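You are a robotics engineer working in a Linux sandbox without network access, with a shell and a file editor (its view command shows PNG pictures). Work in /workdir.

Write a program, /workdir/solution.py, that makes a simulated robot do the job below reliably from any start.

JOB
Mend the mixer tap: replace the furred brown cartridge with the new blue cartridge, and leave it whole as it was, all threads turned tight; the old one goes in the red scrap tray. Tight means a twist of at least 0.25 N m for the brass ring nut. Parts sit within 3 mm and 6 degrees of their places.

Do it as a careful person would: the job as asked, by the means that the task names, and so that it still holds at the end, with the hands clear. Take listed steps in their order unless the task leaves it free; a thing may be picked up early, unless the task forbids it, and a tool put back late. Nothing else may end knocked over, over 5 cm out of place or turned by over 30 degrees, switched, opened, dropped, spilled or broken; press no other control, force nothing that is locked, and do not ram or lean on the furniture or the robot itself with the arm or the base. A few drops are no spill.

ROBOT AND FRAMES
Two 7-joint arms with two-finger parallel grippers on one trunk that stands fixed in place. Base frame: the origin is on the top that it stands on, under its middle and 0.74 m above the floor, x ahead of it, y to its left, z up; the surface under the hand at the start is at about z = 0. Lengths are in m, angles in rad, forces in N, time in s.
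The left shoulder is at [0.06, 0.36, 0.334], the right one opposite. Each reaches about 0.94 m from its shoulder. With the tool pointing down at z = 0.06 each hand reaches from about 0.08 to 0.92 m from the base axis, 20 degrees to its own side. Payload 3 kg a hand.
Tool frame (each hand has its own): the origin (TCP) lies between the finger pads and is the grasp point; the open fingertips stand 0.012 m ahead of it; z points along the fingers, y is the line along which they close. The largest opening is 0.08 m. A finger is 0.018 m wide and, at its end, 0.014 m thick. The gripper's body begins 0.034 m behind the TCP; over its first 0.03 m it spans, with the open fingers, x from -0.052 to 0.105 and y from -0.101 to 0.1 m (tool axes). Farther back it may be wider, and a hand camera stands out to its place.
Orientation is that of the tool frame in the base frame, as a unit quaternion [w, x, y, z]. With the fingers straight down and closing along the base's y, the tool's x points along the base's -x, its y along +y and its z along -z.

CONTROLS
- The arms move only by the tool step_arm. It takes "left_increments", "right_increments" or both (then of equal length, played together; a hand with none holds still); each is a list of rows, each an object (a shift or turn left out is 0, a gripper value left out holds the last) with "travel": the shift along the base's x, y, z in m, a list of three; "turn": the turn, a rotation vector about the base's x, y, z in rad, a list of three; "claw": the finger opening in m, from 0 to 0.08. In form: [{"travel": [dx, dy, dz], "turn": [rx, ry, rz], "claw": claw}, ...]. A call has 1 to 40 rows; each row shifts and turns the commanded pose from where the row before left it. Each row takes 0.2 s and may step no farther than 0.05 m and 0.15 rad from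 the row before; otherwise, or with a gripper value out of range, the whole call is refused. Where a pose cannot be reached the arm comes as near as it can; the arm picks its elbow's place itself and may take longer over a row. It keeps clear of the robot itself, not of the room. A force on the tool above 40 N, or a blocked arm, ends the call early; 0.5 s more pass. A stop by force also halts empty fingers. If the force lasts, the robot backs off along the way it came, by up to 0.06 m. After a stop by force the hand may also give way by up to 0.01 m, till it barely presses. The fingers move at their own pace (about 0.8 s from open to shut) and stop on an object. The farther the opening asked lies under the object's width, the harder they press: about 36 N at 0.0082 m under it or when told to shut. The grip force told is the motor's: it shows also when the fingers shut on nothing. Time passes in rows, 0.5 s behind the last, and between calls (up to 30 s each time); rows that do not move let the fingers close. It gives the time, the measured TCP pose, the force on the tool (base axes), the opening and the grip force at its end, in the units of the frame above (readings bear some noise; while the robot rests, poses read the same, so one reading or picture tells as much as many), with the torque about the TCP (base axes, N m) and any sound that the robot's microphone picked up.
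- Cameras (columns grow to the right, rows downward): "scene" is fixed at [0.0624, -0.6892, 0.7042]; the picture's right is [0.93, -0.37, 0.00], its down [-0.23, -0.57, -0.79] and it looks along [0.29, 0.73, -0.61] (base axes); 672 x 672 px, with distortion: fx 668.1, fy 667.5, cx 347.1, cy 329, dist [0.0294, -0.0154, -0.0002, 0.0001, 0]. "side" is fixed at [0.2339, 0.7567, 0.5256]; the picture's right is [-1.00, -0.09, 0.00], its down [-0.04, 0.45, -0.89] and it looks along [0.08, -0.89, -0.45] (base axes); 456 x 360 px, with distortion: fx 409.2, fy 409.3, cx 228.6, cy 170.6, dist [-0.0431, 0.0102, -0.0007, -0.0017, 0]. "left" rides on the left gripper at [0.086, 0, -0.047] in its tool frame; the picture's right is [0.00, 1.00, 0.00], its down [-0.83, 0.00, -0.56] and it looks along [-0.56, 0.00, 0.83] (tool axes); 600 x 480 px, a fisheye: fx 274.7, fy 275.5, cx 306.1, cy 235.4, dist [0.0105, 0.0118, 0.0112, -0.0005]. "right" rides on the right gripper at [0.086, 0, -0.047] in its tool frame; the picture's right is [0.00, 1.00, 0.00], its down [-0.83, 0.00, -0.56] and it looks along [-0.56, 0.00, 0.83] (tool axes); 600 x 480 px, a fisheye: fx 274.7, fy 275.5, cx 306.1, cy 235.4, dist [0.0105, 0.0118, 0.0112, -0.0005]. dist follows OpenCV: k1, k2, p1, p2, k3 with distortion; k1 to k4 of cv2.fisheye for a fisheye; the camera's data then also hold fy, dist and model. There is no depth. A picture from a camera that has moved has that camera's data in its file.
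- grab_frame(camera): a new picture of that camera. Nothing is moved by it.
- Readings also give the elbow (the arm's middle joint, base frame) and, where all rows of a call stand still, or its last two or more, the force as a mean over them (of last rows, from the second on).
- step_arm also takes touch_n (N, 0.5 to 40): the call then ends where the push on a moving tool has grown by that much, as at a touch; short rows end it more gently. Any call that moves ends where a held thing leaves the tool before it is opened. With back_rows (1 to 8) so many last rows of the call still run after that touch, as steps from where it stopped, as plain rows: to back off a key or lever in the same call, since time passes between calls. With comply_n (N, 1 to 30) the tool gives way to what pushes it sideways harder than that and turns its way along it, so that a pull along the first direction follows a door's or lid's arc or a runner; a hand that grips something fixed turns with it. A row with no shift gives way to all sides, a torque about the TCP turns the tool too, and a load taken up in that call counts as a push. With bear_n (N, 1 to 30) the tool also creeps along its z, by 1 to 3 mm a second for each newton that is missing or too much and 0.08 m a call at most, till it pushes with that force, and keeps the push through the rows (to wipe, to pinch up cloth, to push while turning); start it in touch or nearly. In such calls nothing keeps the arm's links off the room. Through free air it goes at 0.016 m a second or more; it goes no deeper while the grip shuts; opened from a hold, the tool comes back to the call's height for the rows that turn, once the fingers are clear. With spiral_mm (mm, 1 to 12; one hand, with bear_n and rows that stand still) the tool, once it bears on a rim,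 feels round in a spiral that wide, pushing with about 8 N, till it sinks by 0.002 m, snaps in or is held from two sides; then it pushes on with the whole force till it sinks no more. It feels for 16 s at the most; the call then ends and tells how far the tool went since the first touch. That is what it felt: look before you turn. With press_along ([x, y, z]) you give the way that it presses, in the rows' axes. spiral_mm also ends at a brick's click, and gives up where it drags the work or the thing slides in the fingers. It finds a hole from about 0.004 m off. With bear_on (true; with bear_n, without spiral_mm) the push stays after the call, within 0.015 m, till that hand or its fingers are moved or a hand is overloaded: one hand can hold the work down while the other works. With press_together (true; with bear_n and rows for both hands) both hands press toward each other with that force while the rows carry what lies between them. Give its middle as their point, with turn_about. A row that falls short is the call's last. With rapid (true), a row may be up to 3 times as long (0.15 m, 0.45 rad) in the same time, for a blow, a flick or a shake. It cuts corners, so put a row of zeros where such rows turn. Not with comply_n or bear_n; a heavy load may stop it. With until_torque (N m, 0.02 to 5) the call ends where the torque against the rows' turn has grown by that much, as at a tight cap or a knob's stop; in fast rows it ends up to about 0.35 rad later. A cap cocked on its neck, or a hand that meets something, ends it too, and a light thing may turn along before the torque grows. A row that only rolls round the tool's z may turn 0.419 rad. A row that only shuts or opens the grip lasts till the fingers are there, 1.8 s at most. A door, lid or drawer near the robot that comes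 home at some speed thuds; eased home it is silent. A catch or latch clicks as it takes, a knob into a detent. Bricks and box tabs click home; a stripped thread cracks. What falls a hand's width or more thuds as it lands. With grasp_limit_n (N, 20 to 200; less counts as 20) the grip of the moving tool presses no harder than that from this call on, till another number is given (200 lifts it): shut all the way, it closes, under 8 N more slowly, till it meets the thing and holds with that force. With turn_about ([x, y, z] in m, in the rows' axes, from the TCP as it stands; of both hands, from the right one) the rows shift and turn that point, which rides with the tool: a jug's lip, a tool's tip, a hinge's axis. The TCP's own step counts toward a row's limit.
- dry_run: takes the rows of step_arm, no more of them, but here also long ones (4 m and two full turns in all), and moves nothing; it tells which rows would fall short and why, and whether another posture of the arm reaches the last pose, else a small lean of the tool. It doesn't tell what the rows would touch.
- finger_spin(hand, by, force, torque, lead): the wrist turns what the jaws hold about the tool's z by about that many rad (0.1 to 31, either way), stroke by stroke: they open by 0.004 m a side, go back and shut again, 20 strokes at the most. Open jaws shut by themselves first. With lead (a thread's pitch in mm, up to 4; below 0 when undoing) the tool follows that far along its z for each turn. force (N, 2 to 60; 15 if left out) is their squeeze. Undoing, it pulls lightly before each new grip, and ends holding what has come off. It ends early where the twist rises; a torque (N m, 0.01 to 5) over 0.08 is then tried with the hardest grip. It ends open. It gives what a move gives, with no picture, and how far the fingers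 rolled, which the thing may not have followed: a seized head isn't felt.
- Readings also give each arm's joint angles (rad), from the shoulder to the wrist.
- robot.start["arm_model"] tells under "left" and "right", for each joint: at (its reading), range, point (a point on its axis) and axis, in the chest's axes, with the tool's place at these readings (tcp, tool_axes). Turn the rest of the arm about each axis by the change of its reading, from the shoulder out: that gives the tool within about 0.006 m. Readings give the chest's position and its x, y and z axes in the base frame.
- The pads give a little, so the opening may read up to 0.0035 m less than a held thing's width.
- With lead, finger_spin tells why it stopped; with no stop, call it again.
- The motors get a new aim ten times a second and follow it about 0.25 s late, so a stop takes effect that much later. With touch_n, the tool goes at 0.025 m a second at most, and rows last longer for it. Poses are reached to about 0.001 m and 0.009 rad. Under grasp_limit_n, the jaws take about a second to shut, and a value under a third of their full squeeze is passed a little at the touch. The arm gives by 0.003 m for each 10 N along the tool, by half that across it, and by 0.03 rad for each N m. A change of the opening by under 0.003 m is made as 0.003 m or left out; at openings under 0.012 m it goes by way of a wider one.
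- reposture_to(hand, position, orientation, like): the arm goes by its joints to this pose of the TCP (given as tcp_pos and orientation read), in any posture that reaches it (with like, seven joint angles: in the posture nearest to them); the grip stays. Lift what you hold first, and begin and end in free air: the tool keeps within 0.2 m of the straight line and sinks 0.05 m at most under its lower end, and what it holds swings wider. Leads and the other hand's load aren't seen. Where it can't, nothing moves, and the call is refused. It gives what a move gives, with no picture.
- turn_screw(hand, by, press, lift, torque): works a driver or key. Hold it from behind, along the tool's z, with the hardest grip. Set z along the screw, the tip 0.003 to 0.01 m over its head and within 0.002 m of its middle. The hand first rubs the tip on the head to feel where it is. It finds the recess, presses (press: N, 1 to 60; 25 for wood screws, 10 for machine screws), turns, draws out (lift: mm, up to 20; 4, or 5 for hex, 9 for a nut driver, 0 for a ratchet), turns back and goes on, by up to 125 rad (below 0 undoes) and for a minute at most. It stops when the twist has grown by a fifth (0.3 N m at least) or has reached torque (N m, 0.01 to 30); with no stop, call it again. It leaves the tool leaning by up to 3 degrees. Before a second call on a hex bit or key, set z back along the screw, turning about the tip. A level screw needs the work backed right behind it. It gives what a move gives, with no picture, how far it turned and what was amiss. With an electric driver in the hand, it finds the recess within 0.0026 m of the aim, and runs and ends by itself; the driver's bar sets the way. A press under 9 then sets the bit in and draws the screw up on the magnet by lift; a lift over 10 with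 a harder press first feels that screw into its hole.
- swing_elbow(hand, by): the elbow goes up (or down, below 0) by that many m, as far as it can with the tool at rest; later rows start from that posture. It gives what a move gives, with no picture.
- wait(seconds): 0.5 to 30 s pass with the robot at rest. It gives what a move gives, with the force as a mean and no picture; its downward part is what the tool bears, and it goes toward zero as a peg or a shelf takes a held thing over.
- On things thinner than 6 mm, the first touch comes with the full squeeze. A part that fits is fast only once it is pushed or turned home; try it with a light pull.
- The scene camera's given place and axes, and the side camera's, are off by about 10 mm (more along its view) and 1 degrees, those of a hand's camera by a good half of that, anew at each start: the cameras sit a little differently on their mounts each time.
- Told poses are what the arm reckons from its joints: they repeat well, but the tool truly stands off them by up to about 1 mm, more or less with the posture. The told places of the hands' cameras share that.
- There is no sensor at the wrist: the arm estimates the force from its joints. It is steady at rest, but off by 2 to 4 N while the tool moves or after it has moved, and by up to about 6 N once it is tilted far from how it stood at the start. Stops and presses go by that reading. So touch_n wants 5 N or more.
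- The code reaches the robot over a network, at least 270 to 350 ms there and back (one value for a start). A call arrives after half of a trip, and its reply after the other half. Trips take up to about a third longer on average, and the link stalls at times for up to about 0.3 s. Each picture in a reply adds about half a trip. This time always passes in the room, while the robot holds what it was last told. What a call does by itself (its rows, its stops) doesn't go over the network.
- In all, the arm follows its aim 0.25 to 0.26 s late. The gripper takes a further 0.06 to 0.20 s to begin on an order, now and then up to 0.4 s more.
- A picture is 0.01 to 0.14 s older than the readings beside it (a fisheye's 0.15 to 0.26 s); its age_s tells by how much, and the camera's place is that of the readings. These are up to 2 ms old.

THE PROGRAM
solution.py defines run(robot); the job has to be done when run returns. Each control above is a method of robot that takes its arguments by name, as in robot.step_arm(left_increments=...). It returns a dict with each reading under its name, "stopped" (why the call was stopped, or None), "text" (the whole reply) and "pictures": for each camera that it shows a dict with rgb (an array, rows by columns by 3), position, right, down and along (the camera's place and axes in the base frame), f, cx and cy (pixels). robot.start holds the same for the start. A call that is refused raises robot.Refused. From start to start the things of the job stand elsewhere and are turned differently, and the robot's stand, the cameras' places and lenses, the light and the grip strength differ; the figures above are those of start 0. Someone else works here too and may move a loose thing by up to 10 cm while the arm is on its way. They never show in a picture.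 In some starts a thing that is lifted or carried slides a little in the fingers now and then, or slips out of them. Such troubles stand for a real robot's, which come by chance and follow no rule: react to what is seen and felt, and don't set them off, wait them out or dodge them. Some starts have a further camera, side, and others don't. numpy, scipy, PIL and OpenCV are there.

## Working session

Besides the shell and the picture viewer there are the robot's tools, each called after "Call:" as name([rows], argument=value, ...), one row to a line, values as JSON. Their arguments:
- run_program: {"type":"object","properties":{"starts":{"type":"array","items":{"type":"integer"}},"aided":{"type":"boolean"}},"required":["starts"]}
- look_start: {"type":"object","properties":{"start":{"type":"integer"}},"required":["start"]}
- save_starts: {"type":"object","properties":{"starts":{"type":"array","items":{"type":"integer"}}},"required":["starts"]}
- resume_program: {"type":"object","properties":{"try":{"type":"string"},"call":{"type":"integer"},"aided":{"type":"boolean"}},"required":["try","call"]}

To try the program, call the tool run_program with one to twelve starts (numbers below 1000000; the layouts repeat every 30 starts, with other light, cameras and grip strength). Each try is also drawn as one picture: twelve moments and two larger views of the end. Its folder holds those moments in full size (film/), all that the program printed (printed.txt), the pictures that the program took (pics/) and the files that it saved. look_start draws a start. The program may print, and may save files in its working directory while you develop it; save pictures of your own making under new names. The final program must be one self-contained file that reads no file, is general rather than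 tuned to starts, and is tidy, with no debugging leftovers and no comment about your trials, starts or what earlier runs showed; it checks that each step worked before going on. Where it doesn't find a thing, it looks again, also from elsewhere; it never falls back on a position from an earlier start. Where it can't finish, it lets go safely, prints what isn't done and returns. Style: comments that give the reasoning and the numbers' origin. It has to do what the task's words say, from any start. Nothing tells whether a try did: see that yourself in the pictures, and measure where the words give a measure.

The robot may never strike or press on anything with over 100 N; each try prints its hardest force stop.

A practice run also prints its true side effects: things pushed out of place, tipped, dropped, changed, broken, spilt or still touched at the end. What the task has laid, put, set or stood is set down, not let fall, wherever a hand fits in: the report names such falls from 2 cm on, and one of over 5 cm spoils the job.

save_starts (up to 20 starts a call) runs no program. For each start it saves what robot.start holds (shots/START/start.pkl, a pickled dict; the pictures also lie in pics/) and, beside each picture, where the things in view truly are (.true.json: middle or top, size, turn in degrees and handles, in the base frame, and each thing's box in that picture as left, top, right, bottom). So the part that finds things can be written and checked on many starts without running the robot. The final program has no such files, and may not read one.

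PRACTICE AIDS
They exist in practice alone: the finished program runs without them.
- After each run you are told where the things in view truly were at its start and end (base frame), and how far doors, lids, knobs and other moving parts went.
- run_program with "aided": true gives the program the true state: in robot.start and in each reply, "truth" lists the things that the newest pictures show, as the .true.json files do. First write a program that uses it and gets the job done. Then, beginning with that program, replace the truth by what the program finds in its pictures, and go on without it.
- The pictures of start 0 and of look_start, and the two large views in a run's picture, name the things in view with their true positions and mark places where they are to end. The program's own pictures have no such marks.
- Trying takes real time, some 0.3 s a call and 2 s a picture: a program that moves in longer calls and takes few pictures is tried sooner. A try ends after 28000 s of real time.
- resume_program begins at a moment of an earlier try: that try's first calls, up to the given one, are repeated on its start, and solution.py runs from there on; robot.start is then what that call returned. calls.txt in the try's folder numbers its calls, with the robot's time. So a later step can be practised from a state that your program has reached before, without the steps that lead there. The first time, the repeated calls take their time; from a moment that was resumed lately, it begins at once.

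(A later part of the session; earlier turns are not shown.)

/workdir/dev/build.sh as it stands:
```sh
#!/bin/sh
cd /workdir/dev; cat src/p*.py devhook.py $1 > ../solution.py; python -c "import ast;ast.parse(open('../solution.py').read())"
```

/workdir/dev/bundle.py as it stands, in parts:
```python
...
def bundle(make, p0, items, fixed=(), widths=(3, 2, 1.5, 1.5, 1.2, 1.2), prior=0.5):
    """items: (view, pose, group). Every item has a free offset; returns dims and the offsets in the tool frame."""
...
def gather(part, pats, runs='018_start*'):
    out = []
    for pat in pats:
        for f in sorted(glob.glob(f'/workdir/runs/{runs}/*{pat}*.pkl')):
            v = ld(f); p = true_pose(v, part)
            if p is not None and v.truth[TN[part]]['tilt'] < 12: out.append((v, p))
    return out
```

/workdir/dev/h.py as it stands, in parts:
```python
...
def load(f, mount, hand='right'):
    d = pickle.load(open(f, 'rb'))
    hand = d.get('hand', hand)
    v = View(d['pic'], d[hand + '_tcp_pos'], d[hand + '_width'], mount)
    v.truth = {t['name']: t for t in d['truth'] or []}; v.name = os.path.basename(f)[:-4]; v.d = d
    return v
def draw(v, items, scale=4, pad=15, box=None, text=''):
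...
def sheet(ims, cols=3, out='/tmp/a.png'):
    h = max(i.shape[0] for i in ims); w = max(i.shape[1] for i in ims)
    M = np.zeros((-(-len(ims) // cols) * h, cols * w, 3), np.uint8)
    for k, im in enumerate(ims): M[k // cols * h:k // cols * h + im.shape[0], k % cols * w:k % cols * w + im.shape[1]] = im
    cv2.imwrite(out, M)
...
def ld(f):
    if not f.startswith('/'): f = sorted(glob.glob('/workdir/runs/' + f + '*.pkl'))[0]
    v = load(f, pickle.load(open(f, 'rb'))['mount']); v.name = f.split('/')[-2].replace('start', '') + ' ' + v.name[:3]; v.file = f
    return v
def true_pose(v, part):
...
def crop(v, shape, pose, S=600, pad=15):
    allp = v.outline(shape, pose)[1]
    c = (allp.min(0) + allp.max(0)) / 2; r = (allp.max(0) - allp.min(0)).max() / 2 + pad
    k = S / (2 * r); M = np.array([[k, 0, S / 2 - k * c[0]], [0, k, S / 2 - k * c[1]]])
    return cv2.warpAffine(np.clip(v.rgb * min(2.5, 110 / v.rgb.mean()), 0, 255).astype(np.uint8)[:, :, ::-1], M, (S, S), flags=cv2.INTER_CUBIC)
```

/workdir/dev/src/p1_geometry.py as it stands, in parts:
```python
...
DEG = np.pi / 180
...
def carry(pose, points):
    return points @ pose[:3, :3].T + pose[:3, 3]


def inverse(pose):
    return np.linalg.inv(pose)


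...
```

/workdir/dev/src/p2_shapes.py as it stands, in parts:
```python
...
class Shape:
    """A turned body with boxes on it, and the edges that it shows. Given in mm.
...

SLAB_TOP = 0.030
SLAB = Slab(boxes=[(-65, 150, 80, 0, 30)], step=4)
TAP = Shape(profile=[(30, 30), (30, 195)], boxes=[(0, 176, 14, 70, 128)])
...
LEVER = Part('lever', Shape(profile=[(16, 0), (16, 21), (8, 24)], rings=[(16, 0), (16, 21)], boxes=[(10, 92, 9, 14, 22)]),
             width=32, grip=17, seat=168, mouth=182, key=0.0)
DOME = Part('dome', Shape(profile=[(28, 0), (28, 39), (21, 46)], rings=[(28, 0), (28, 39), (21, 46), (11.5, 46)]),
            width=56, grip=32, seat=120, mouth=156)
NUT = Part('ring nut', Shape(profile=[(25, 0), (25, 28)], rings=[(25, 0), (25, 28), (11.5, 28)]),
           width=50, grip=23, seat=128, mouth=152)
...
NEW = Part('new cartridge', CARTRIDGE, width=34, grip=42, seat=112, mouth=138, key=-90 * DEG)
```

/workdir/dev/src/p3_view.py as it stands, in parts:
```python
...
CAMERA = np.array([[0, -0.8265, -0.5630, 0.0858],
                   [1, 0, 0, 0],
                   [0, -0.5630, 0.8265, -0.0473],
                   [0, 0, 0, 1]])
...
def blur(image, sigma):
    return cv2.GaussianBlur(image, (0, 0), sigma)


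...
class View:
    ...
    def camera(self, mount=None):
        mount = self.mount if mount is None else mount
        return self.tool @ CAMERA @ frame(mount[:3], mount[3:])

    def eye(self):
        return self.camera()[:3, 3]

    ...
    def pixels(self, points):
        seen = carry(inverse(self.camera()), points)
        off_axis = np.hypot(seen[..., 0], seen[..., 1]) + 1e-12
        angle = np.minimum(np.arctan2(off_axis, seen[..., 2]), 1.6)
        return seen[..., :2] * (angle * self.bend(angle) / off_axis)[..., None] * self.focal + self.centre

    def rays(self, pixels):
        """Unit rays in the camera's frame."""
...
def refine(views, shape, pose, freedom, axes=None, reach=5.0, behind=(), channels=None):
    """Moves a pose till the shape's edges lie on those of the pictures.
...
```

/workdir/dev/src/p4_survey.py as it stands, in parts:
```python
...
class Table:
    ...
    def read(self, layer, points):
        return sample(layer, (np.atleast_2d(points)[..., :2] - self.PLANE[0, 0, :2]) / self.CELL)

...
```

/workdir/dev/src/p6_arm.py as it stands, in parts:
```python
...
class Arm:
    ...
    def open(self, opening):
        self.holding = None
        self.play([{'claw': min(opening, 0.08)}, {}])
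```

View /tmp/a.png

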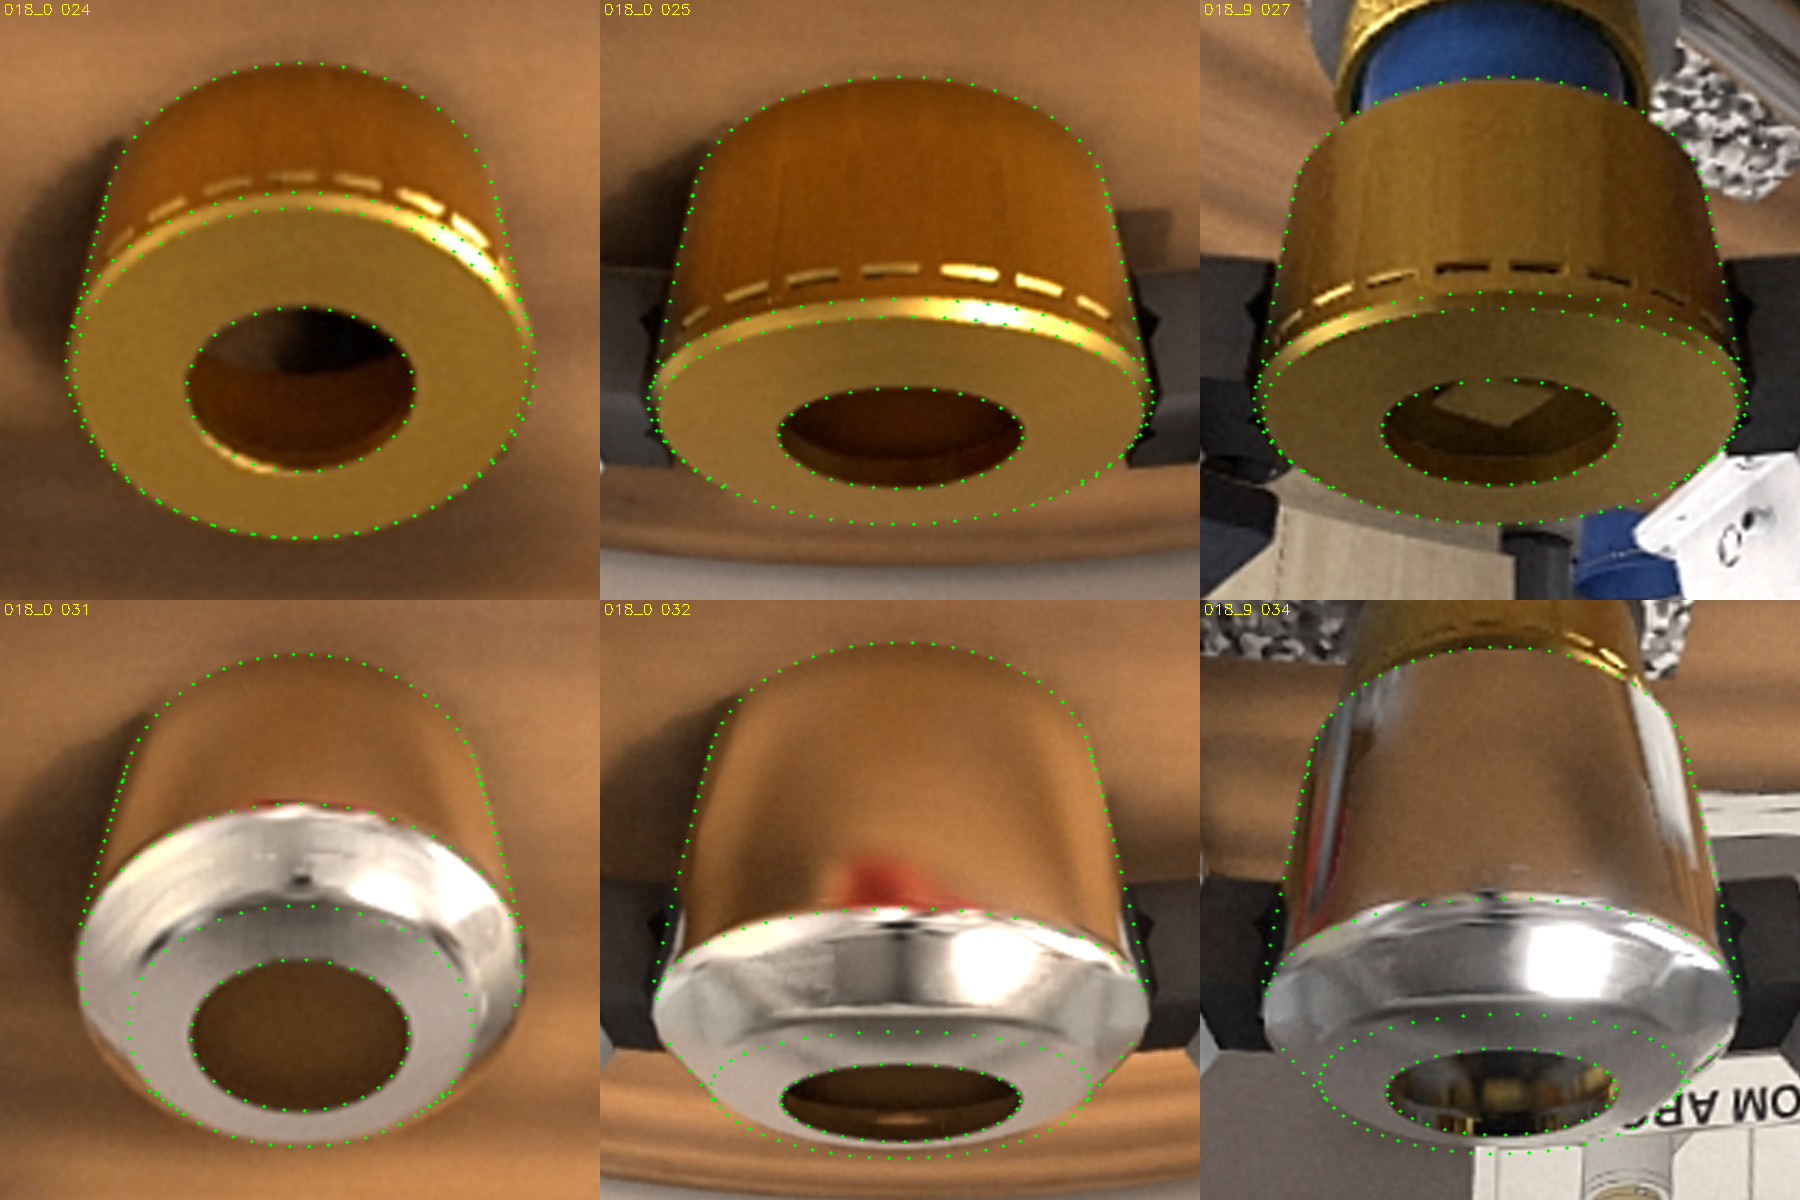

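```bash
cd /workdir/dev; sed -i 's/^SLAB_TOP = 0.030/SLAB_TOP = 0.032/; s/SLAB = Slab(boxes=\[(-65, 150, 80, 0, 30)\]/SLAB = Slab(boxes=[(-65, 150, 80, 0, 32)]/' src/p2_shapes.py
python - <<'E'
s=open('h.py').read()
s=s.replace("""    v = load(f, pickle.load(open(f, 'rb'))['mount']);""","""    m = pickle.load(open(f, 'rb'))['mount']
    if int(f.split('/')[-2][:3]) <= 18: m[:3] += CAMERA[:3, :3].T @ (0, 0, -0.002)
    v = load(f, m);""")
open('h.py','w').write(s)
E
cat > /tmp/b2.py <<'E'
import sys; sys.path.insert(0,'/workdir/dev')
from bundle import *
def rep(it,poses,part):
    by={}
    for (v,_,_),q in zip(it,poses):
        t=true_pose(v,part); r=Rotation.from_matrix(q[:3,:3]@t[:3,:3].T).as_rotvec()@v.tool[:3,:3]/DEG
        by.setdefault(v.name[:-4],[]).append(np.r_[((q-t)[:3,3] @ v.tool[:3,:3]*1000),r[1:]].round(1))
    for k,x in by.items(): print(k,*x)
mk = lambda p: Shape(profile=[(p['r'],0),(p['r'],p['z1']),(p['rc'],p['z1']+.5),(p['rc'],p['z2'])], rings=[(p['r'],0),(p['rb'],p['b0']),(p['rb'],p['b1']),(p['r1'],p['z1']),(p['rc'],p['zc']),(p['r2'],p['z2'])],
    boxes=[(-p['s'],p['s'],p['s'],p['z2'],70),(16.5,p['lx'],p['lw'],p['l0'],p['l1'])], step=2)
it = gather(NEW, ['018_fetch','019_fetch','021_fit'])
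it = [(v, p, (.002,.002,.002,0,0,.05)) for v,p in it]
p, poses = bundle(mk, dict(r=17,z1=39.3,r1=16.7,rc=11,zc=40,r2=10.7,z2=49.5,rb=17.3,b0=8,b1=11,s=4.5,lx=20,lw=2.5,l0=8,l1=20), it, fixed=('r',))
rep(it,poses,NEW)
ims=[draw(it[i][0],[(mk(p),poses[i])]) for i in (0,12,len(it)-1)]
mk = lambda p: Shape(profile=[(p['r'],0),(p['r'],p['z1']),(p['rt'],p['z2'])], rings=[(p['r'],0),(p['r1'],p['z1'])], boxes=[(12,p['x1'],p['w'],p['a0'],p['a1'])], step=2)
it = gather(LEVER, ['008_','fetch_lever','040_fit'])
it = [(v, p, (.002,.002,.002,0,.02,.02)) for v,p in it]
p, poses = bundle(mk, dict(r=16,z1=22,r1=15.5,rt=10,z2=24,x1=92,w=9,a0=14,a1=22), it, fixed=('r','rt','z2'))
rep(it,poses,LEVER)
ims+=[draw(it[i][0],[(mk(p),poses[i])]) for i in (0,14,len(it)-1)]
sheet(ims,3)
E
time python /tmp/b2.py
```

```text
res 0.35 {'r': 17.0, 'z1': 37.6, 'r1': 17.2, 'rc': 11.4, 'zc': 38.4, 'r2': 10.3, 'z2': 48.2, 'rb': 17.4, 'b0': 5.9, 'b1': 9.5, 's': 4.7, 'lx': 20.4, 'lw': 2.5, 'l0': 7.6, 'l1': 20.9}
018_0 [ 0.5  0.5 -1.6  0.   1.1] [ 0.9  0.5 -1.3  0.   0.6] [ 1.5  1.2 -2.4  0.   0.9]
018_1 [-0.6  0.3 -2.2 -0.   0.8] [ 0.7  1.1 -3.2 -0.   0.6] [ 1.7 -0.1 -2.1  0.   0.8]
018_10 [-0.   0.9 -1.4  0.   1.8] [ 1.1  0.7 -2.6  0.   0.6] [ 1.9  0.6 -2.6 -0.  -0.2]
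018_11 [ 0.6 -0.1 -2.2 -0.   1. ] [ 0.9  0.2 -1.5  0.   0.3] [ 2.1 -0.1 -1.3  0.   0.1]
018_2 [ 1.7  0.8 -3.8  0.   0.8] [ 1.8  0.1 -2.8 -0.   0.4] [ 1.8  0.1 -2.2 -0.   0.9]
018_3 [ 0.5 -0.2 -1.9 -0.   0.5] [ 1.5 -0.2 -2.   0.  -0. ] [ 2.1  0.2 -2.5 -0.   1. ]
018_4 [ 1.   0.9 -2.1 -0.   0.5] [ 1.2  0.1 -1.9 -0.   0.1] [ 2.1  0.1 -2.1 -0.  -0.5]
018_6 [ 0.6  0.1 -1.9 -0.   1. ] [ 1.5  0.1 -2.3  0.   0.2] [ 1.2 -0.3 -2.4 -0.   0.6]
018_7 [ 0.7 -0.6 -1.6  0.   0.9] [ 1.6 -1.2 -2.8 -0.   0.4] [ 2.4 -0.9 -3.  -0.   0.7]
018_8 [ 0.2 -0.1 -1.6 -0.   0.9] [ 1.   0.1 -2.2  0.   0.6] [ 1.7  0.5 -2.3 -0.   0.2]
018_9 [ 0.7  0.  -2.6 -0.   1.3] [ 1.5 -0.6 -2.4  0.   1. ] [ 1.4  0.3 -2.2  0.   0.6]
res 0.73 {'r': 16.0, 'z1': 21.9, 'r1': 15.7, 'rt': 10.0, 'z2': 24.0, 'x1': 91.9, 'w': 8.4, 'a0': 19.1, 'a1': 21.7}
018_0 [-4.1  0.2  3.4 -6.   0.3] [-2.2  0.7  3.3  2.2  1. ] [-1.4 -0.   0.8 -0.2 -0.9] [-0.5 -1.6 -0.8  1.3  0.5]
018_1 [-1.5  0.2  3.  -4.1 -0. ] [-2.5 -0.5  3.1 -8.7 -0.1] [ 0.3 -0.5  0.8 -7.4  0.3] [ 0.  -0.1  0.1  0.6 -0.5]
018_10 [-5.5  0.8  3.6 -5.2 -2.4] [-6.6  0.8  4.1 -7.8 -0.2] [-2.8  0.3  0.9 -0.4 -0.1] [ 0.  -0.7 -1.1 -0.4 -0.4]
018_11 [-2.7 -0.4  2.7 -6.3  0.2] [-1.   0.1  2.1  2.  -0.7] [-1.5 -1.3  0.2 -1.1  0.5] [-1.  -0.2  0.6 -4.3  0.6]
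018_2 [-4.3  0.   2.6 -7.  -0.2]
018_3 [-2.1 -0.3  3.  -2.3  1.1]
018_4 [-2.6 -0.7  2.6 -6.1  0.1] [-0.7 -0.4  2.4  1.2 -2.4] [-0.7 -0.4  1.1 -2.7 -1. ] [ 3.8 -0.5 -0.1 -1.7 -0.4]
018_5 [-2.1 -0.   1.8 -5.8  0.1]
018_6 [ -3.4   0.6   2.1 -12.8  -1. ] [-3.5  0.7  3.  -0.4 -2.1] [-6.2  1.1  2.2 -8.2 -0.8] [ 0.4  0.3 -0.1  1.  -0.7]
018_7 [-2.9  0.5  2.8 -3.4  0.1] [-6.8 -0.5  5.3 -4.9 -0. ] [-0.2 -0.3 -0.1  0.2  0.1] [-2.3 -0.5  1.1 -4.2  0.7]
018_8 [ -5.4  -0.1   5.  -10.1  -0.9]
018_9 [-4.5 -1.6  3.7 -7.1  1.1] [-5.6  0.   3.5 -8.3 -0.8] [-3.1  0.7  0.6 -1.2  0. ] [ 0.3 -1.2 -0.3 -0.4  1. ]
real	0m17.287s
user	0m15.662s
sys	0m1.058s
```

View /tmp/a.png

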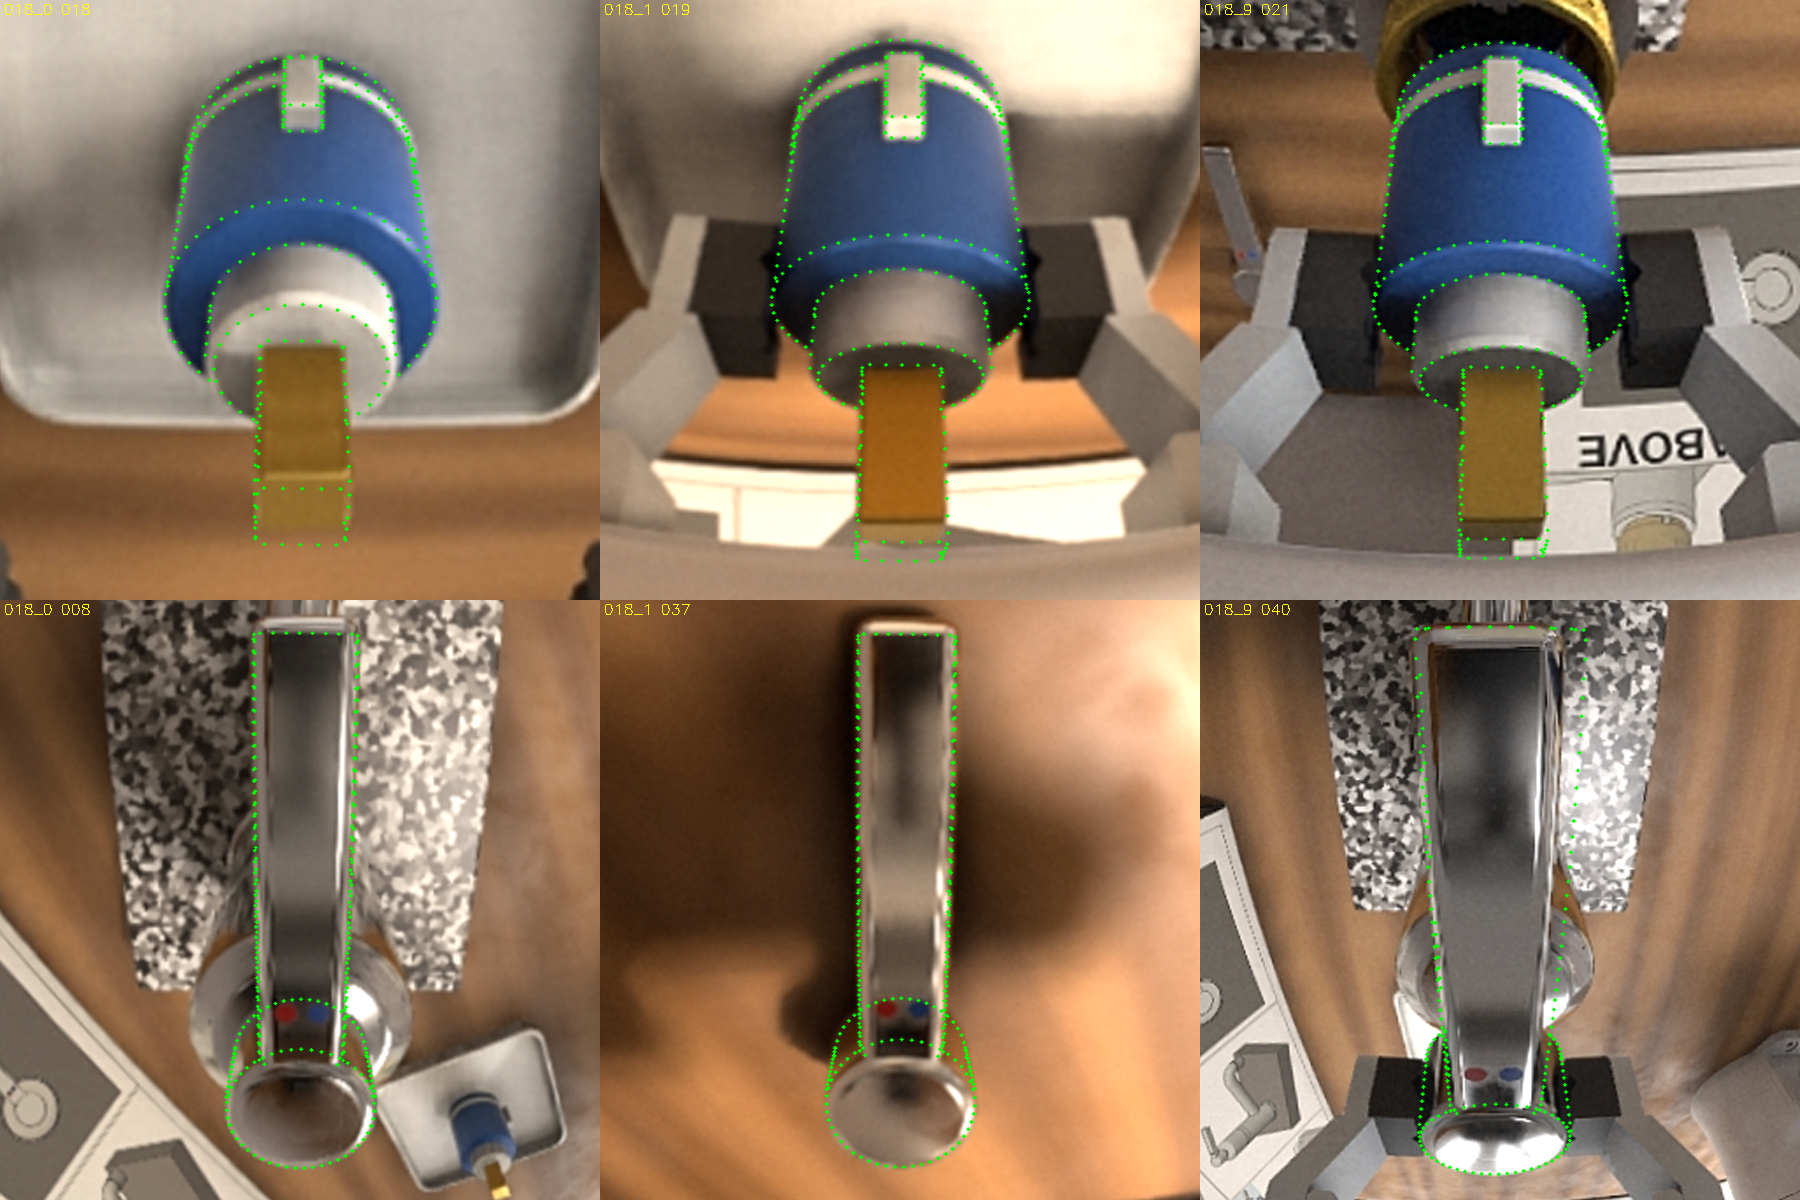

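```bash
cd /workdir/dev; cat > /tmp/b2.py <<'E'
import sys; sys.path.insert(0,'/workdir/dev')
from bundle import *
def rep(it,mk,p,part,free):
    D=[]
    for v,t,_ in it:
        q,s=refine([v],mk(p),t,free,axes=v.tool[:3,:3],reach=3)
        r=Rotation.from_matrix(q[:3,:3]@t[:3,:3].T).as_rotvec()@v.tool[:3,:3]/DEG
        D.append((v.name[-3:],np.r_[((q-t)[:3,3] @ v.tool[:3,:3]*1000),r[1:],s]))
    for k in sorted({d[0] for d in D}):
        x=np.array([d[1] for d in D if d[0]==k]); print(k,len(x),'mean',x.mean(0).round(2),'sd',x.std(0).round(2))
T=(.0001,.0003,.0001,0,.0005,.003)
mk = lambda p: Shape(profile=[(p['r'],0),(p['r'],p['z1']),(p['rc'],p['z1']+.5),(p['rc'],p['z2'])], rings=[(p['r'],p['z0']),(p['rb'],p['b0']),(p['rb'],p['b1']),(p['r1'],p['z1']),(p['rc'],p['zc']),(p['r2'],p['z2'])],
    boxes=[(-p['s'],p['s'],p['s'],p['z2'],p['z3']),(16.5,p['lx'],p['lw'],p['l0'],p['l1'])], step=2)
it = [(v, p, T) for v,p in gather(NEW, ['018_fetch','019_fetch','021_fit'])]
p, poses = bundle(mk, dict(r=17,z0=1,z1=39.3,r1=16.7,rc=11,zc=40,r2=10.7,z2=49.5,z3=70,rb=17.3,b0=8,b1=11,s=4.5,lx=20,lw=2.5,l0=9,l1=22), it,widths=(2,1.5,1.5,1.2,1.2,1,1,1))
rep(it,mk,p,NEW,(.004,.002,.004,0,.08,.1))
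ims=[draw(it[i][0],[(mk(p),poses[i])]) for i in (12,)]
mk = lambda p: Shape(profile=[(p['r'],0),(p['r'],p['zs']),(p['rt'],p['zt'])], rings=[(p['r'],p['z0']),(p['rs'],p['zs']),(p['rt'],p['zt']),(p['h'],p['zt'])])
it = [(v, p, T) for v,p in gather(NUT, ['fetch_ringnut','027_fit_ringnut']) if '018_3' not in v.name]
p, poses = bundle(mk, dict(r=25,z0=0,zs=26.5,rs=24.8,rt=24,zt=28,h=12), it)
rep(it,mk,p,NUT,(.004,.002,.004,0,.08,.0))
it = [(v, p, T) for v,p in gather(DOME, ['fetch_dome','034_fit_dome'])]
p, poses = bundle(mk, dict(r=28,z0=0,zs=37.6,rs=27.5,rt=19.5,zt=46,h=12.5), it)
rep(it,mk,p,DOME,(.004,.002,.004,0,.08,.0))
ims+=[draw(it[i][0],[(mk(p),poses[i])]) for i in (0,1)]
def mk(p):
    L=[[(15,s*p['wi'],p['a1']),(p['xi'],s*p['wi'],p['a1'])] for s in (-1,1)]+[[(p['xi'],-p['wi'],p['a1']),(p['xi'],p['wi'],p['a1'])]]
    for s in (-1,1):
        c=[(p['dx']+p['dr']*np.cos(a),s*p['dy']+p['dr']*np.sin(a),p['a1']) for a in np.arange(9)*np.pi/4]; L+=list(zip(c,c[1:]))
    return Shape(profile=[(p['r'],0),(p['r'],p['z1']),(p['rt'],p['z2'])], rings=[(p['r'],0),(p['r'],p['z1']),(p['rt'],p['z2'])], boxes=[(14,p['x1'],p['w'],p['a1']-p['th']-.01,p['a1']-p['th'])], lines=L, step=2)
it = [(v, p, (.0002,.0003,.0002,0,.003,.005)) for v,p in gather(LEVER, ['008_','fetch_lever','040_fit'])]
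p, poses = bundle(mk, dict(r=16,z1=22,rt=14.5,z2=24,x1=92,w=9,th=2,a1=22,wi=7,xi=90,dx=24,dy=3.5,dr=2.3), it,widths=(3,2,2,1.5,1.5,1.2,1.2,1,1,1))
rep(it,mk,p,LEVER,(.004,.002,.004,0,.08,.05))
ims+=[draw(it[i][0],[(mk(p),poses[i])]) for i in (0,14,len(it)-1)]
sheet(ims,3)
E
time python /tmp/b2.py
```

```text
res 0.30 {'r': 17.4, 'z0': 1.6, 'z1': 39.3, 'r1': 17.4, 'rc': 11.5, 'zc': 40.1, 'r2': 10.4, 'z2': 50.0, 'z3': 69.5, 'rb': 17.6, 'b0': 7.2, 'b1': 10.8, 's': 4.8, 'lx': 20.5, 'lw': 2.6, 'l0': 8.7, 'l1': 22.2}
018 11 mean [-0.29  0.23  0.02 -0.15  0.9   0.51] sd [0.44 0.47 0.62 0.28 0.31 0.02]
019 11 mean [ 0.23  0.1  -0.13 -0.01  0.44  0.49] sd [0.31 0.6  0.56 0.41 0.29 0.03]
021 11 mean [ 0.79  0.14 -0.02  0.18  0.49  0.5 ] sd [0.38 0.51 0.33 0.27 0.45 0.03]
res 0.24 {'r': 25.1, 'z0': 0.3, 'zs': 26.9, 'rs': 25.2, 'rt': 24.2, 'zt': 27.9, 'h': 12.1}
024 10 mean [-0.03  0.08  0.34 -0.12  0.    0.54] sd [0.62 0.66 0.5  0.11 0.   0.02]
025 10 mean [ 0.35 -0.08  0.09 -0.04 -0.    0.48] sd [0.49 0.48 0.43 0.1  0.   0.01]
027 9 mean [ 0.26  0.28  0.07 -0.08 -0.    0.45] sd [0.23 0.48 0.57 0.21 0.   0.01]
res 0.48 {'r': 28.2, 'z0': -0.2, 'zs': 37.5, 'rs': 27.5, 'rt': 19.7, 'zt': 45.9, 'h': 12.8}
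031 8 mean [-0.03 -0.18  0.53  0.23 -0.    0.43] sd [0.43 0.47 0.27 0.24 0.   0.01]
032 8 mean [ 0.5  -0.04  0.31  0.54 -0.    0.37] sd [0.45 0.67 0.31 0.23 0.   0.02]
034 8 mean [ 0.13  0.26 -0.01 -0.85 -0.    0.31] sd [0.44 0.46 0.23 0.28 0.   0.01]
res 0.69 {'r': 15.7, 'z1': 22.3, 'rt': 14.7, 'z2': 23.5, 'x1': 91.9, 'w': 7.8, 'th': 1.8, 'a1': 23.7, 'wi': 6.8, 'xi': 90.5, 'dx': 25.9, 'dy': 3.0, 'dr': 2.0}
008 12 mean [-1.63 -0.18  2.13 -1.8  -0.27  0.37] sd [1.81 0.53 0.98 2.39 0.49 0.03]
037 8 mean [-2.71  0.1   2.94 -1.98 -0.18  0.45] sd [1.59 0.54 0.76 0.95 0.37 0.02]
038 8 mean [-1.02  0.21  1.34 -1.8  -0.3   0.35] sd [0.85 0.74 0.39 0.53 0.3  0.02]
040 8 mean [-0.01  0.05  1.13 -0.71 -0.03  0.3 ] sd [0.52 0.76 0.4  1.14 0.32 0.03]
real	0m28.839s
user	0m28.438s
sys	0m0.564s
```

View /tmp/a.png

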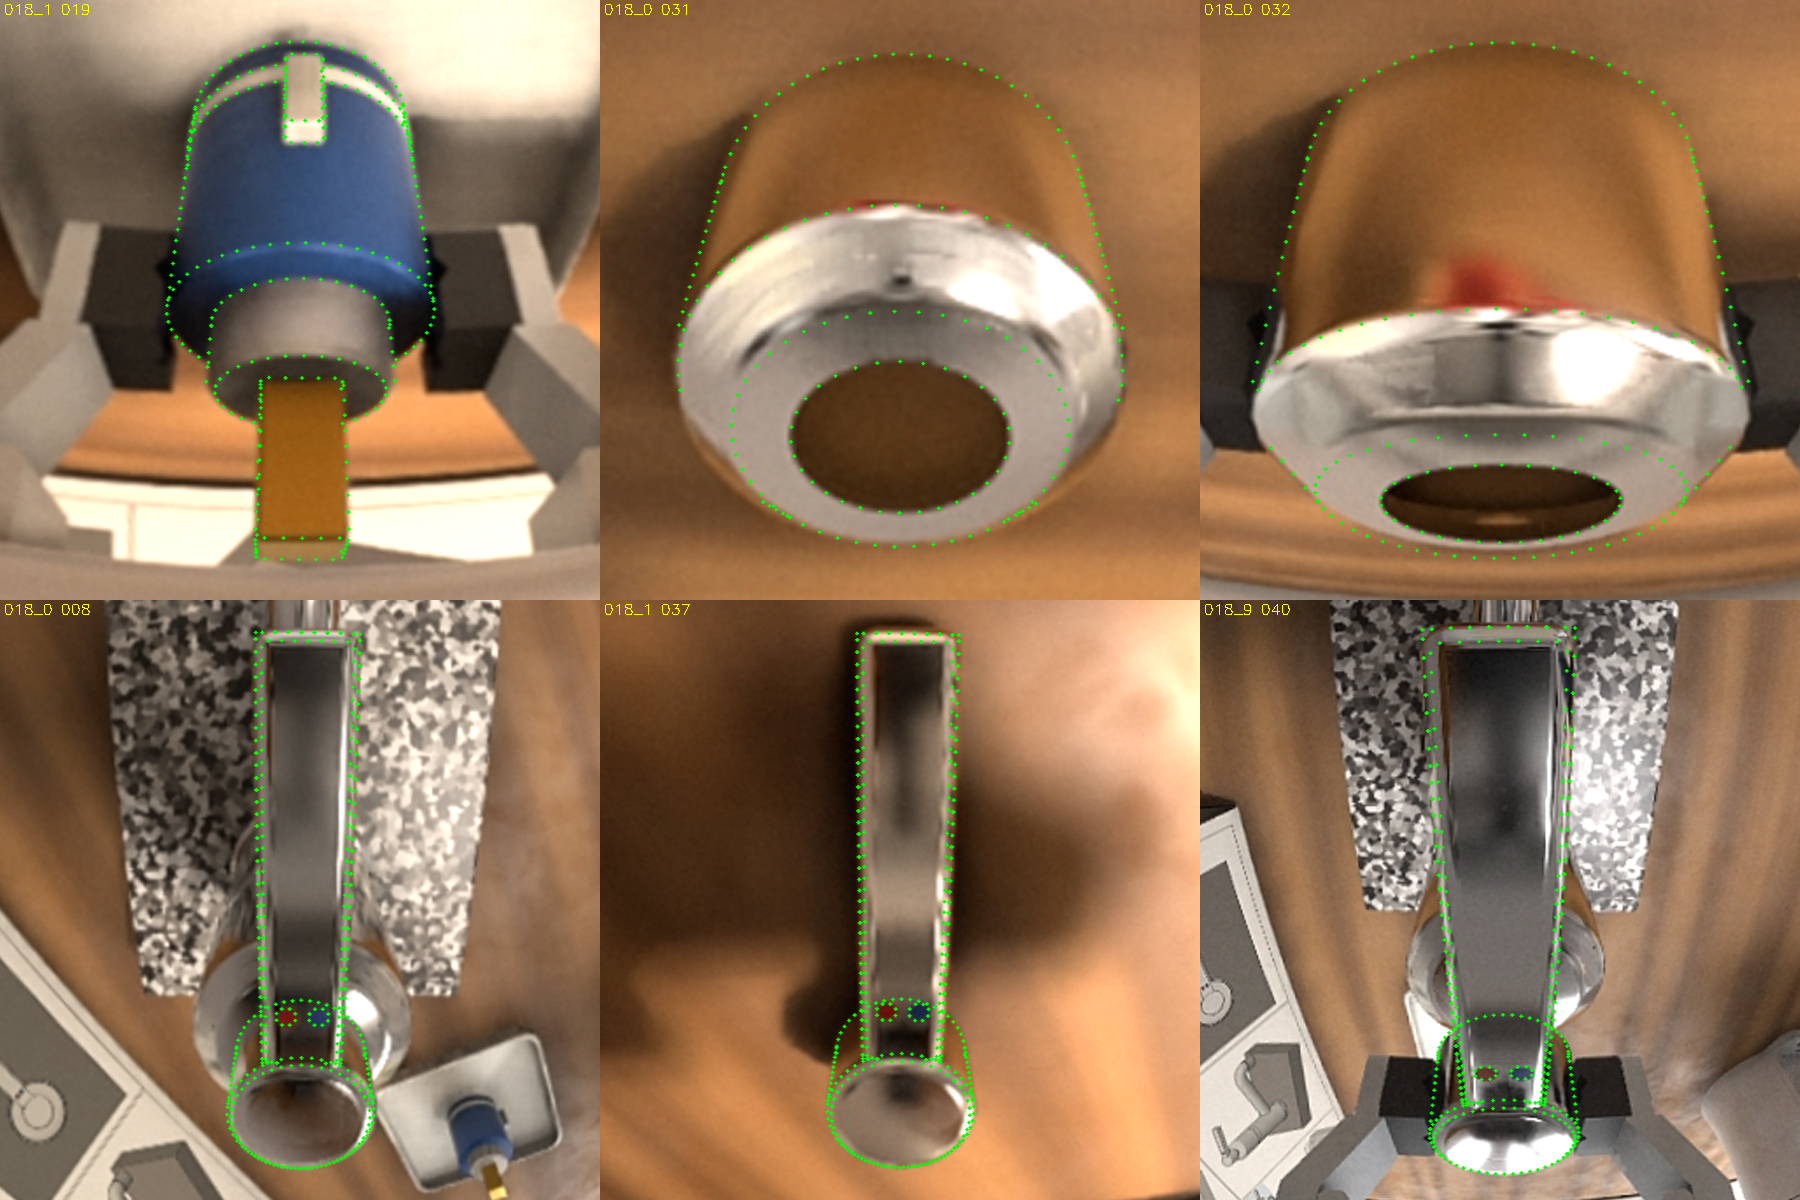

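```bash
cd /workdir/dev; cat > /tmp/b3.py <<'E'
import sys; sys.path.insert(0,'/workdir/dev')
from bundle import *
it = gather(LEVER, ['008_','fetch_lever','040_fit','041_fit'])
for sgn,ch,name in ((1,0,'red'),(-1,2,'blue')):
    A=[];b=[]
    for v,p in it:
        c=v.pixels(carry(p,np.array([[0.025,0,0.022]])))[0].astype(int); r=22
        w=blur(v.rgb,.7)[c[1]-r:c[1]+r,c[0]-r:c[0]+r]
        s=(w[...,0]-w[...,1]*1.6+w[...,2]*.6) if ch==0 else w[...,2]-w[...,0]
        s=np.maximum(s-0.5*s.max(),0); n,lab=cv2.connectedComponents((s>0).astype(np.uint8)); s*=lab==lab.ravel()[s.argmax()]
        yy,xx=np.mgrid[:2*r,:2*r]; px=np.array([(s*xx).sum(),(s*yy).sum()])/s.sum()+c-r
        C=inverse(p)@v.camera(); d=C[:3,:3]@v.rays(px); P=np.eye(3)-np.outer(d,d); A.append(P); b.append(P@C[:3,3])
    A=np.array(A);b=np.array(b); ok=np.ones(len(A),bool)
    for _ in range(3):
        x=np.linalg.solve(A[ok].sum(0),b[ok].sum(0)); e=np.linalg.norm(A@x-b,axis=1); ok=e<2.5*np.median(e)
    print(name,x*1000,np.median(e)*1000,ok.sum(),len(ok))
ims=[]
for f in ('018_start0/002','018_start0/003','018_start0/005','018_start0/006','018_start6/024','018_start0/031','018_start0/013','018_start9/031'):
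    v=ld(f); p=true_pose(v,LEVER)
    if p is not None: ims.append(crop(v,LEVER.shape,p,450,6))
sheet(ims,4)
E
time python /tmp/b3.py
```

```text
red [26.1092  2.9341 22.4507] 0.6926067927830071 44 44
blue [26.1475 -3.0109 22.4909] 0.6838946231524654 44 44
real	0m3.409s
user	0m3.140s
sys	0m0.406s
```

View /tmp/a.png

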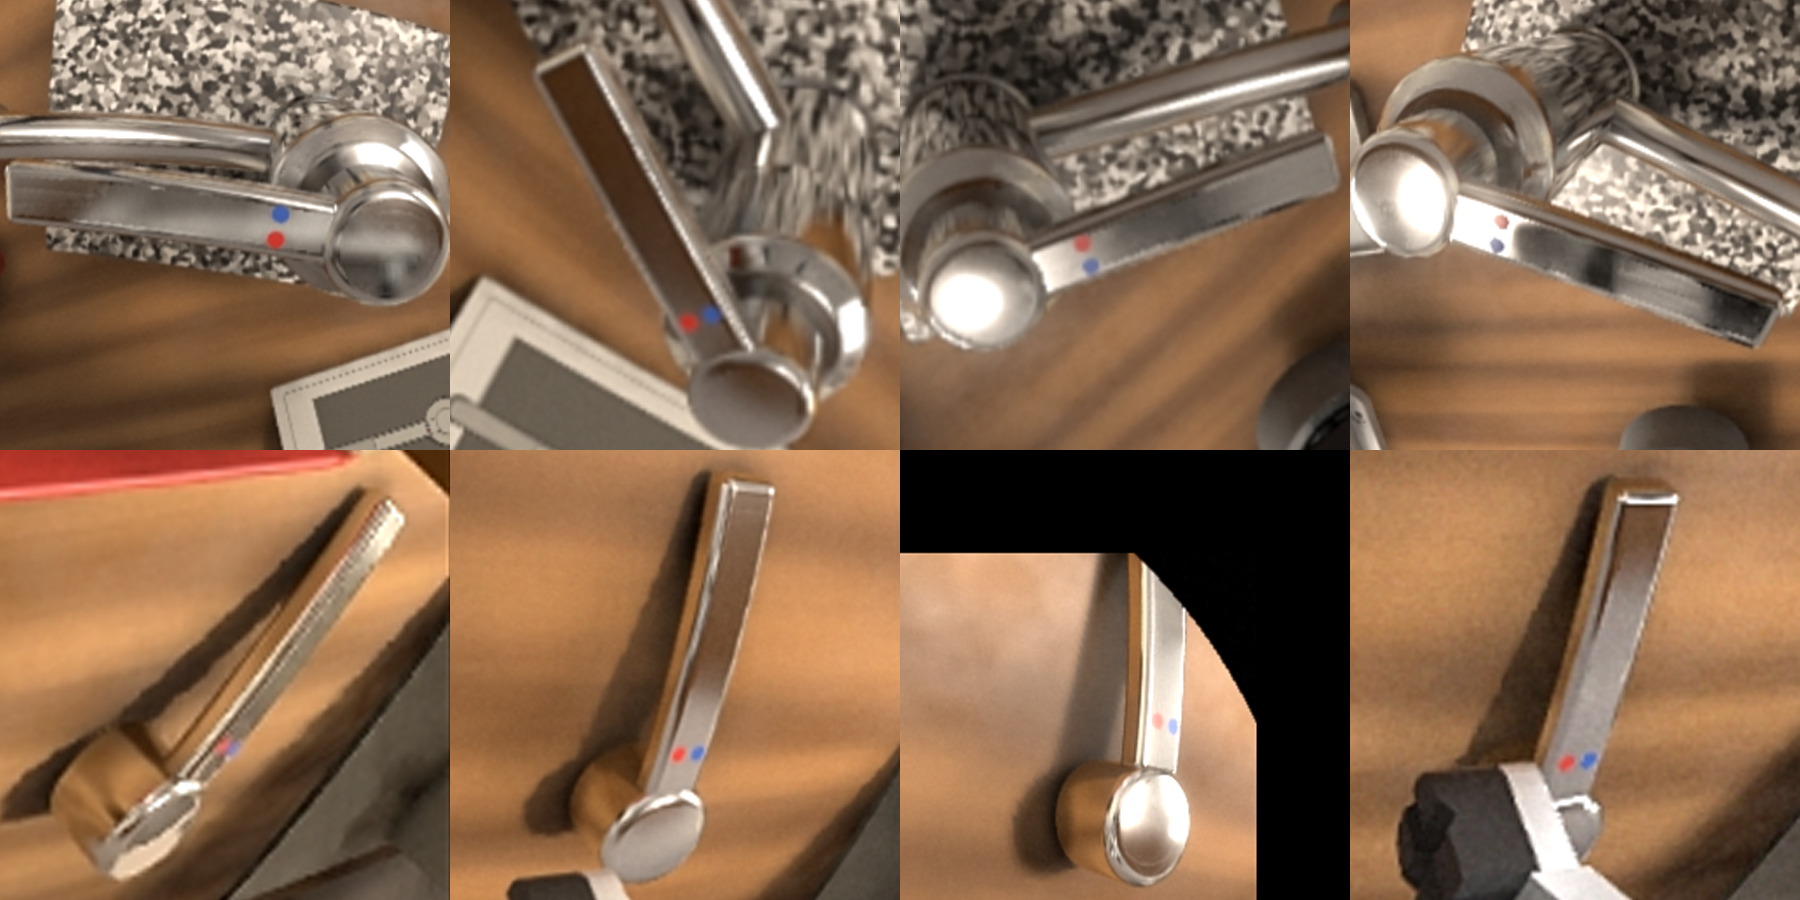

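```bash
cd /workdir/dev; python - <<'E'
s=open('/tmp/b2.py').read()
head=s[:s.index('T=(')]
open('/tmp/b4.py','w').write(head+'''
def mk(p):
    L=[[(15,s*p['wi'],p['a1']),(p['xi'],s*p['wi'],p['a1'])] for s in (-1,1)]+[[(p['xi'],-p['wi'],p['a1']),(p['xi'],p['wi'],p['a1'])]]
    for s in (-1,1):
        c=[(p['dx']+p['dr']*np.cos(a),s*p['dy']+p['dr']*np.sin(a),22.4) for a in np.arange(9)*np.pi/4]; L+=list(zip(c,c[1:]))
    return Shape(profile=[(p['r'],0),(p['r'],p['z1']),(p['rt'],p['z2'])], rings=[(p['r'],0),(p['r'],p['z1']),(p['rt'],p['z2'])], boxes=[(14,p['x1'],p['w'],p['a0'],p['a2'])], lines=L, step=2)
it = [(v, p, (.0002,.0003,.0002,0,.003,.005)) for v,p in gather(LEVER, ['008_','fetch_lever','040_fit','041_fit'])]
p, poses = bundle(mk, dict(r=16,z1=22,rt=14,z2=24,x1=92,w=8,a0=16,a2=20.5,a1=22,wi=6,xi=90,dx=26,dy=3,dr=2.1), it,fixed=('a0','a2','a1','dx','dy'),widths=(1.5,1.5,1.2,1.2,1,1,1))
rep(it,mk,p,LEVER,(.004,.002,.004,0,.08,.05))
ims=[draw(it[i][0],[(mk(p),poses[i])],900,5) for i in (22,30)]
sheet(ims,2)
''')
E
time python /tmp/b4.py
```

```text
res 0.73 {'r': 15.8, 'z1': 21.5, 'rt': 14.2, 'z2': 23.4, 'x1': 92.0, 'w': 7.7, 'a0': 16.0, 'a2': 20.5, 'a1': 22.0, 'wi': 6.1, 'xi': 90.3, 'dx': 26.0, 'dy': 3.0, 'dr': 2.0}
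008 12 mean [-0.6  -0.23  1.05 -0.02 -0.06  0.41] sd [1.25 0.58 0.82 2.19 0.4  0.03]
037 8 mean [-2.08  0.17  2.1  -0.51 -0.29  0.45] sd [1.5  0.59 0.7  0.79 0.29 0.02]
038 8 mean [-0.72  0.11  0.77 -0.54 -0.16  0.33] sd [0.8  0.8  0.42 0.94 0.5  0.02]
040 8 mean [0.15 0.05 0.51 1.06 0.04 0.3 ] sd [0.45 0.75 0.53 0.96 0.42 0.01]
041 8 mean [-0.6  -0.36  1.33 -0.45  0.1   0.39] sd [1.41 0.73 1.16 2.27 0.46 0.03]
real	0m8.568s
user	0m8.312s
sys	0m0.424s
```

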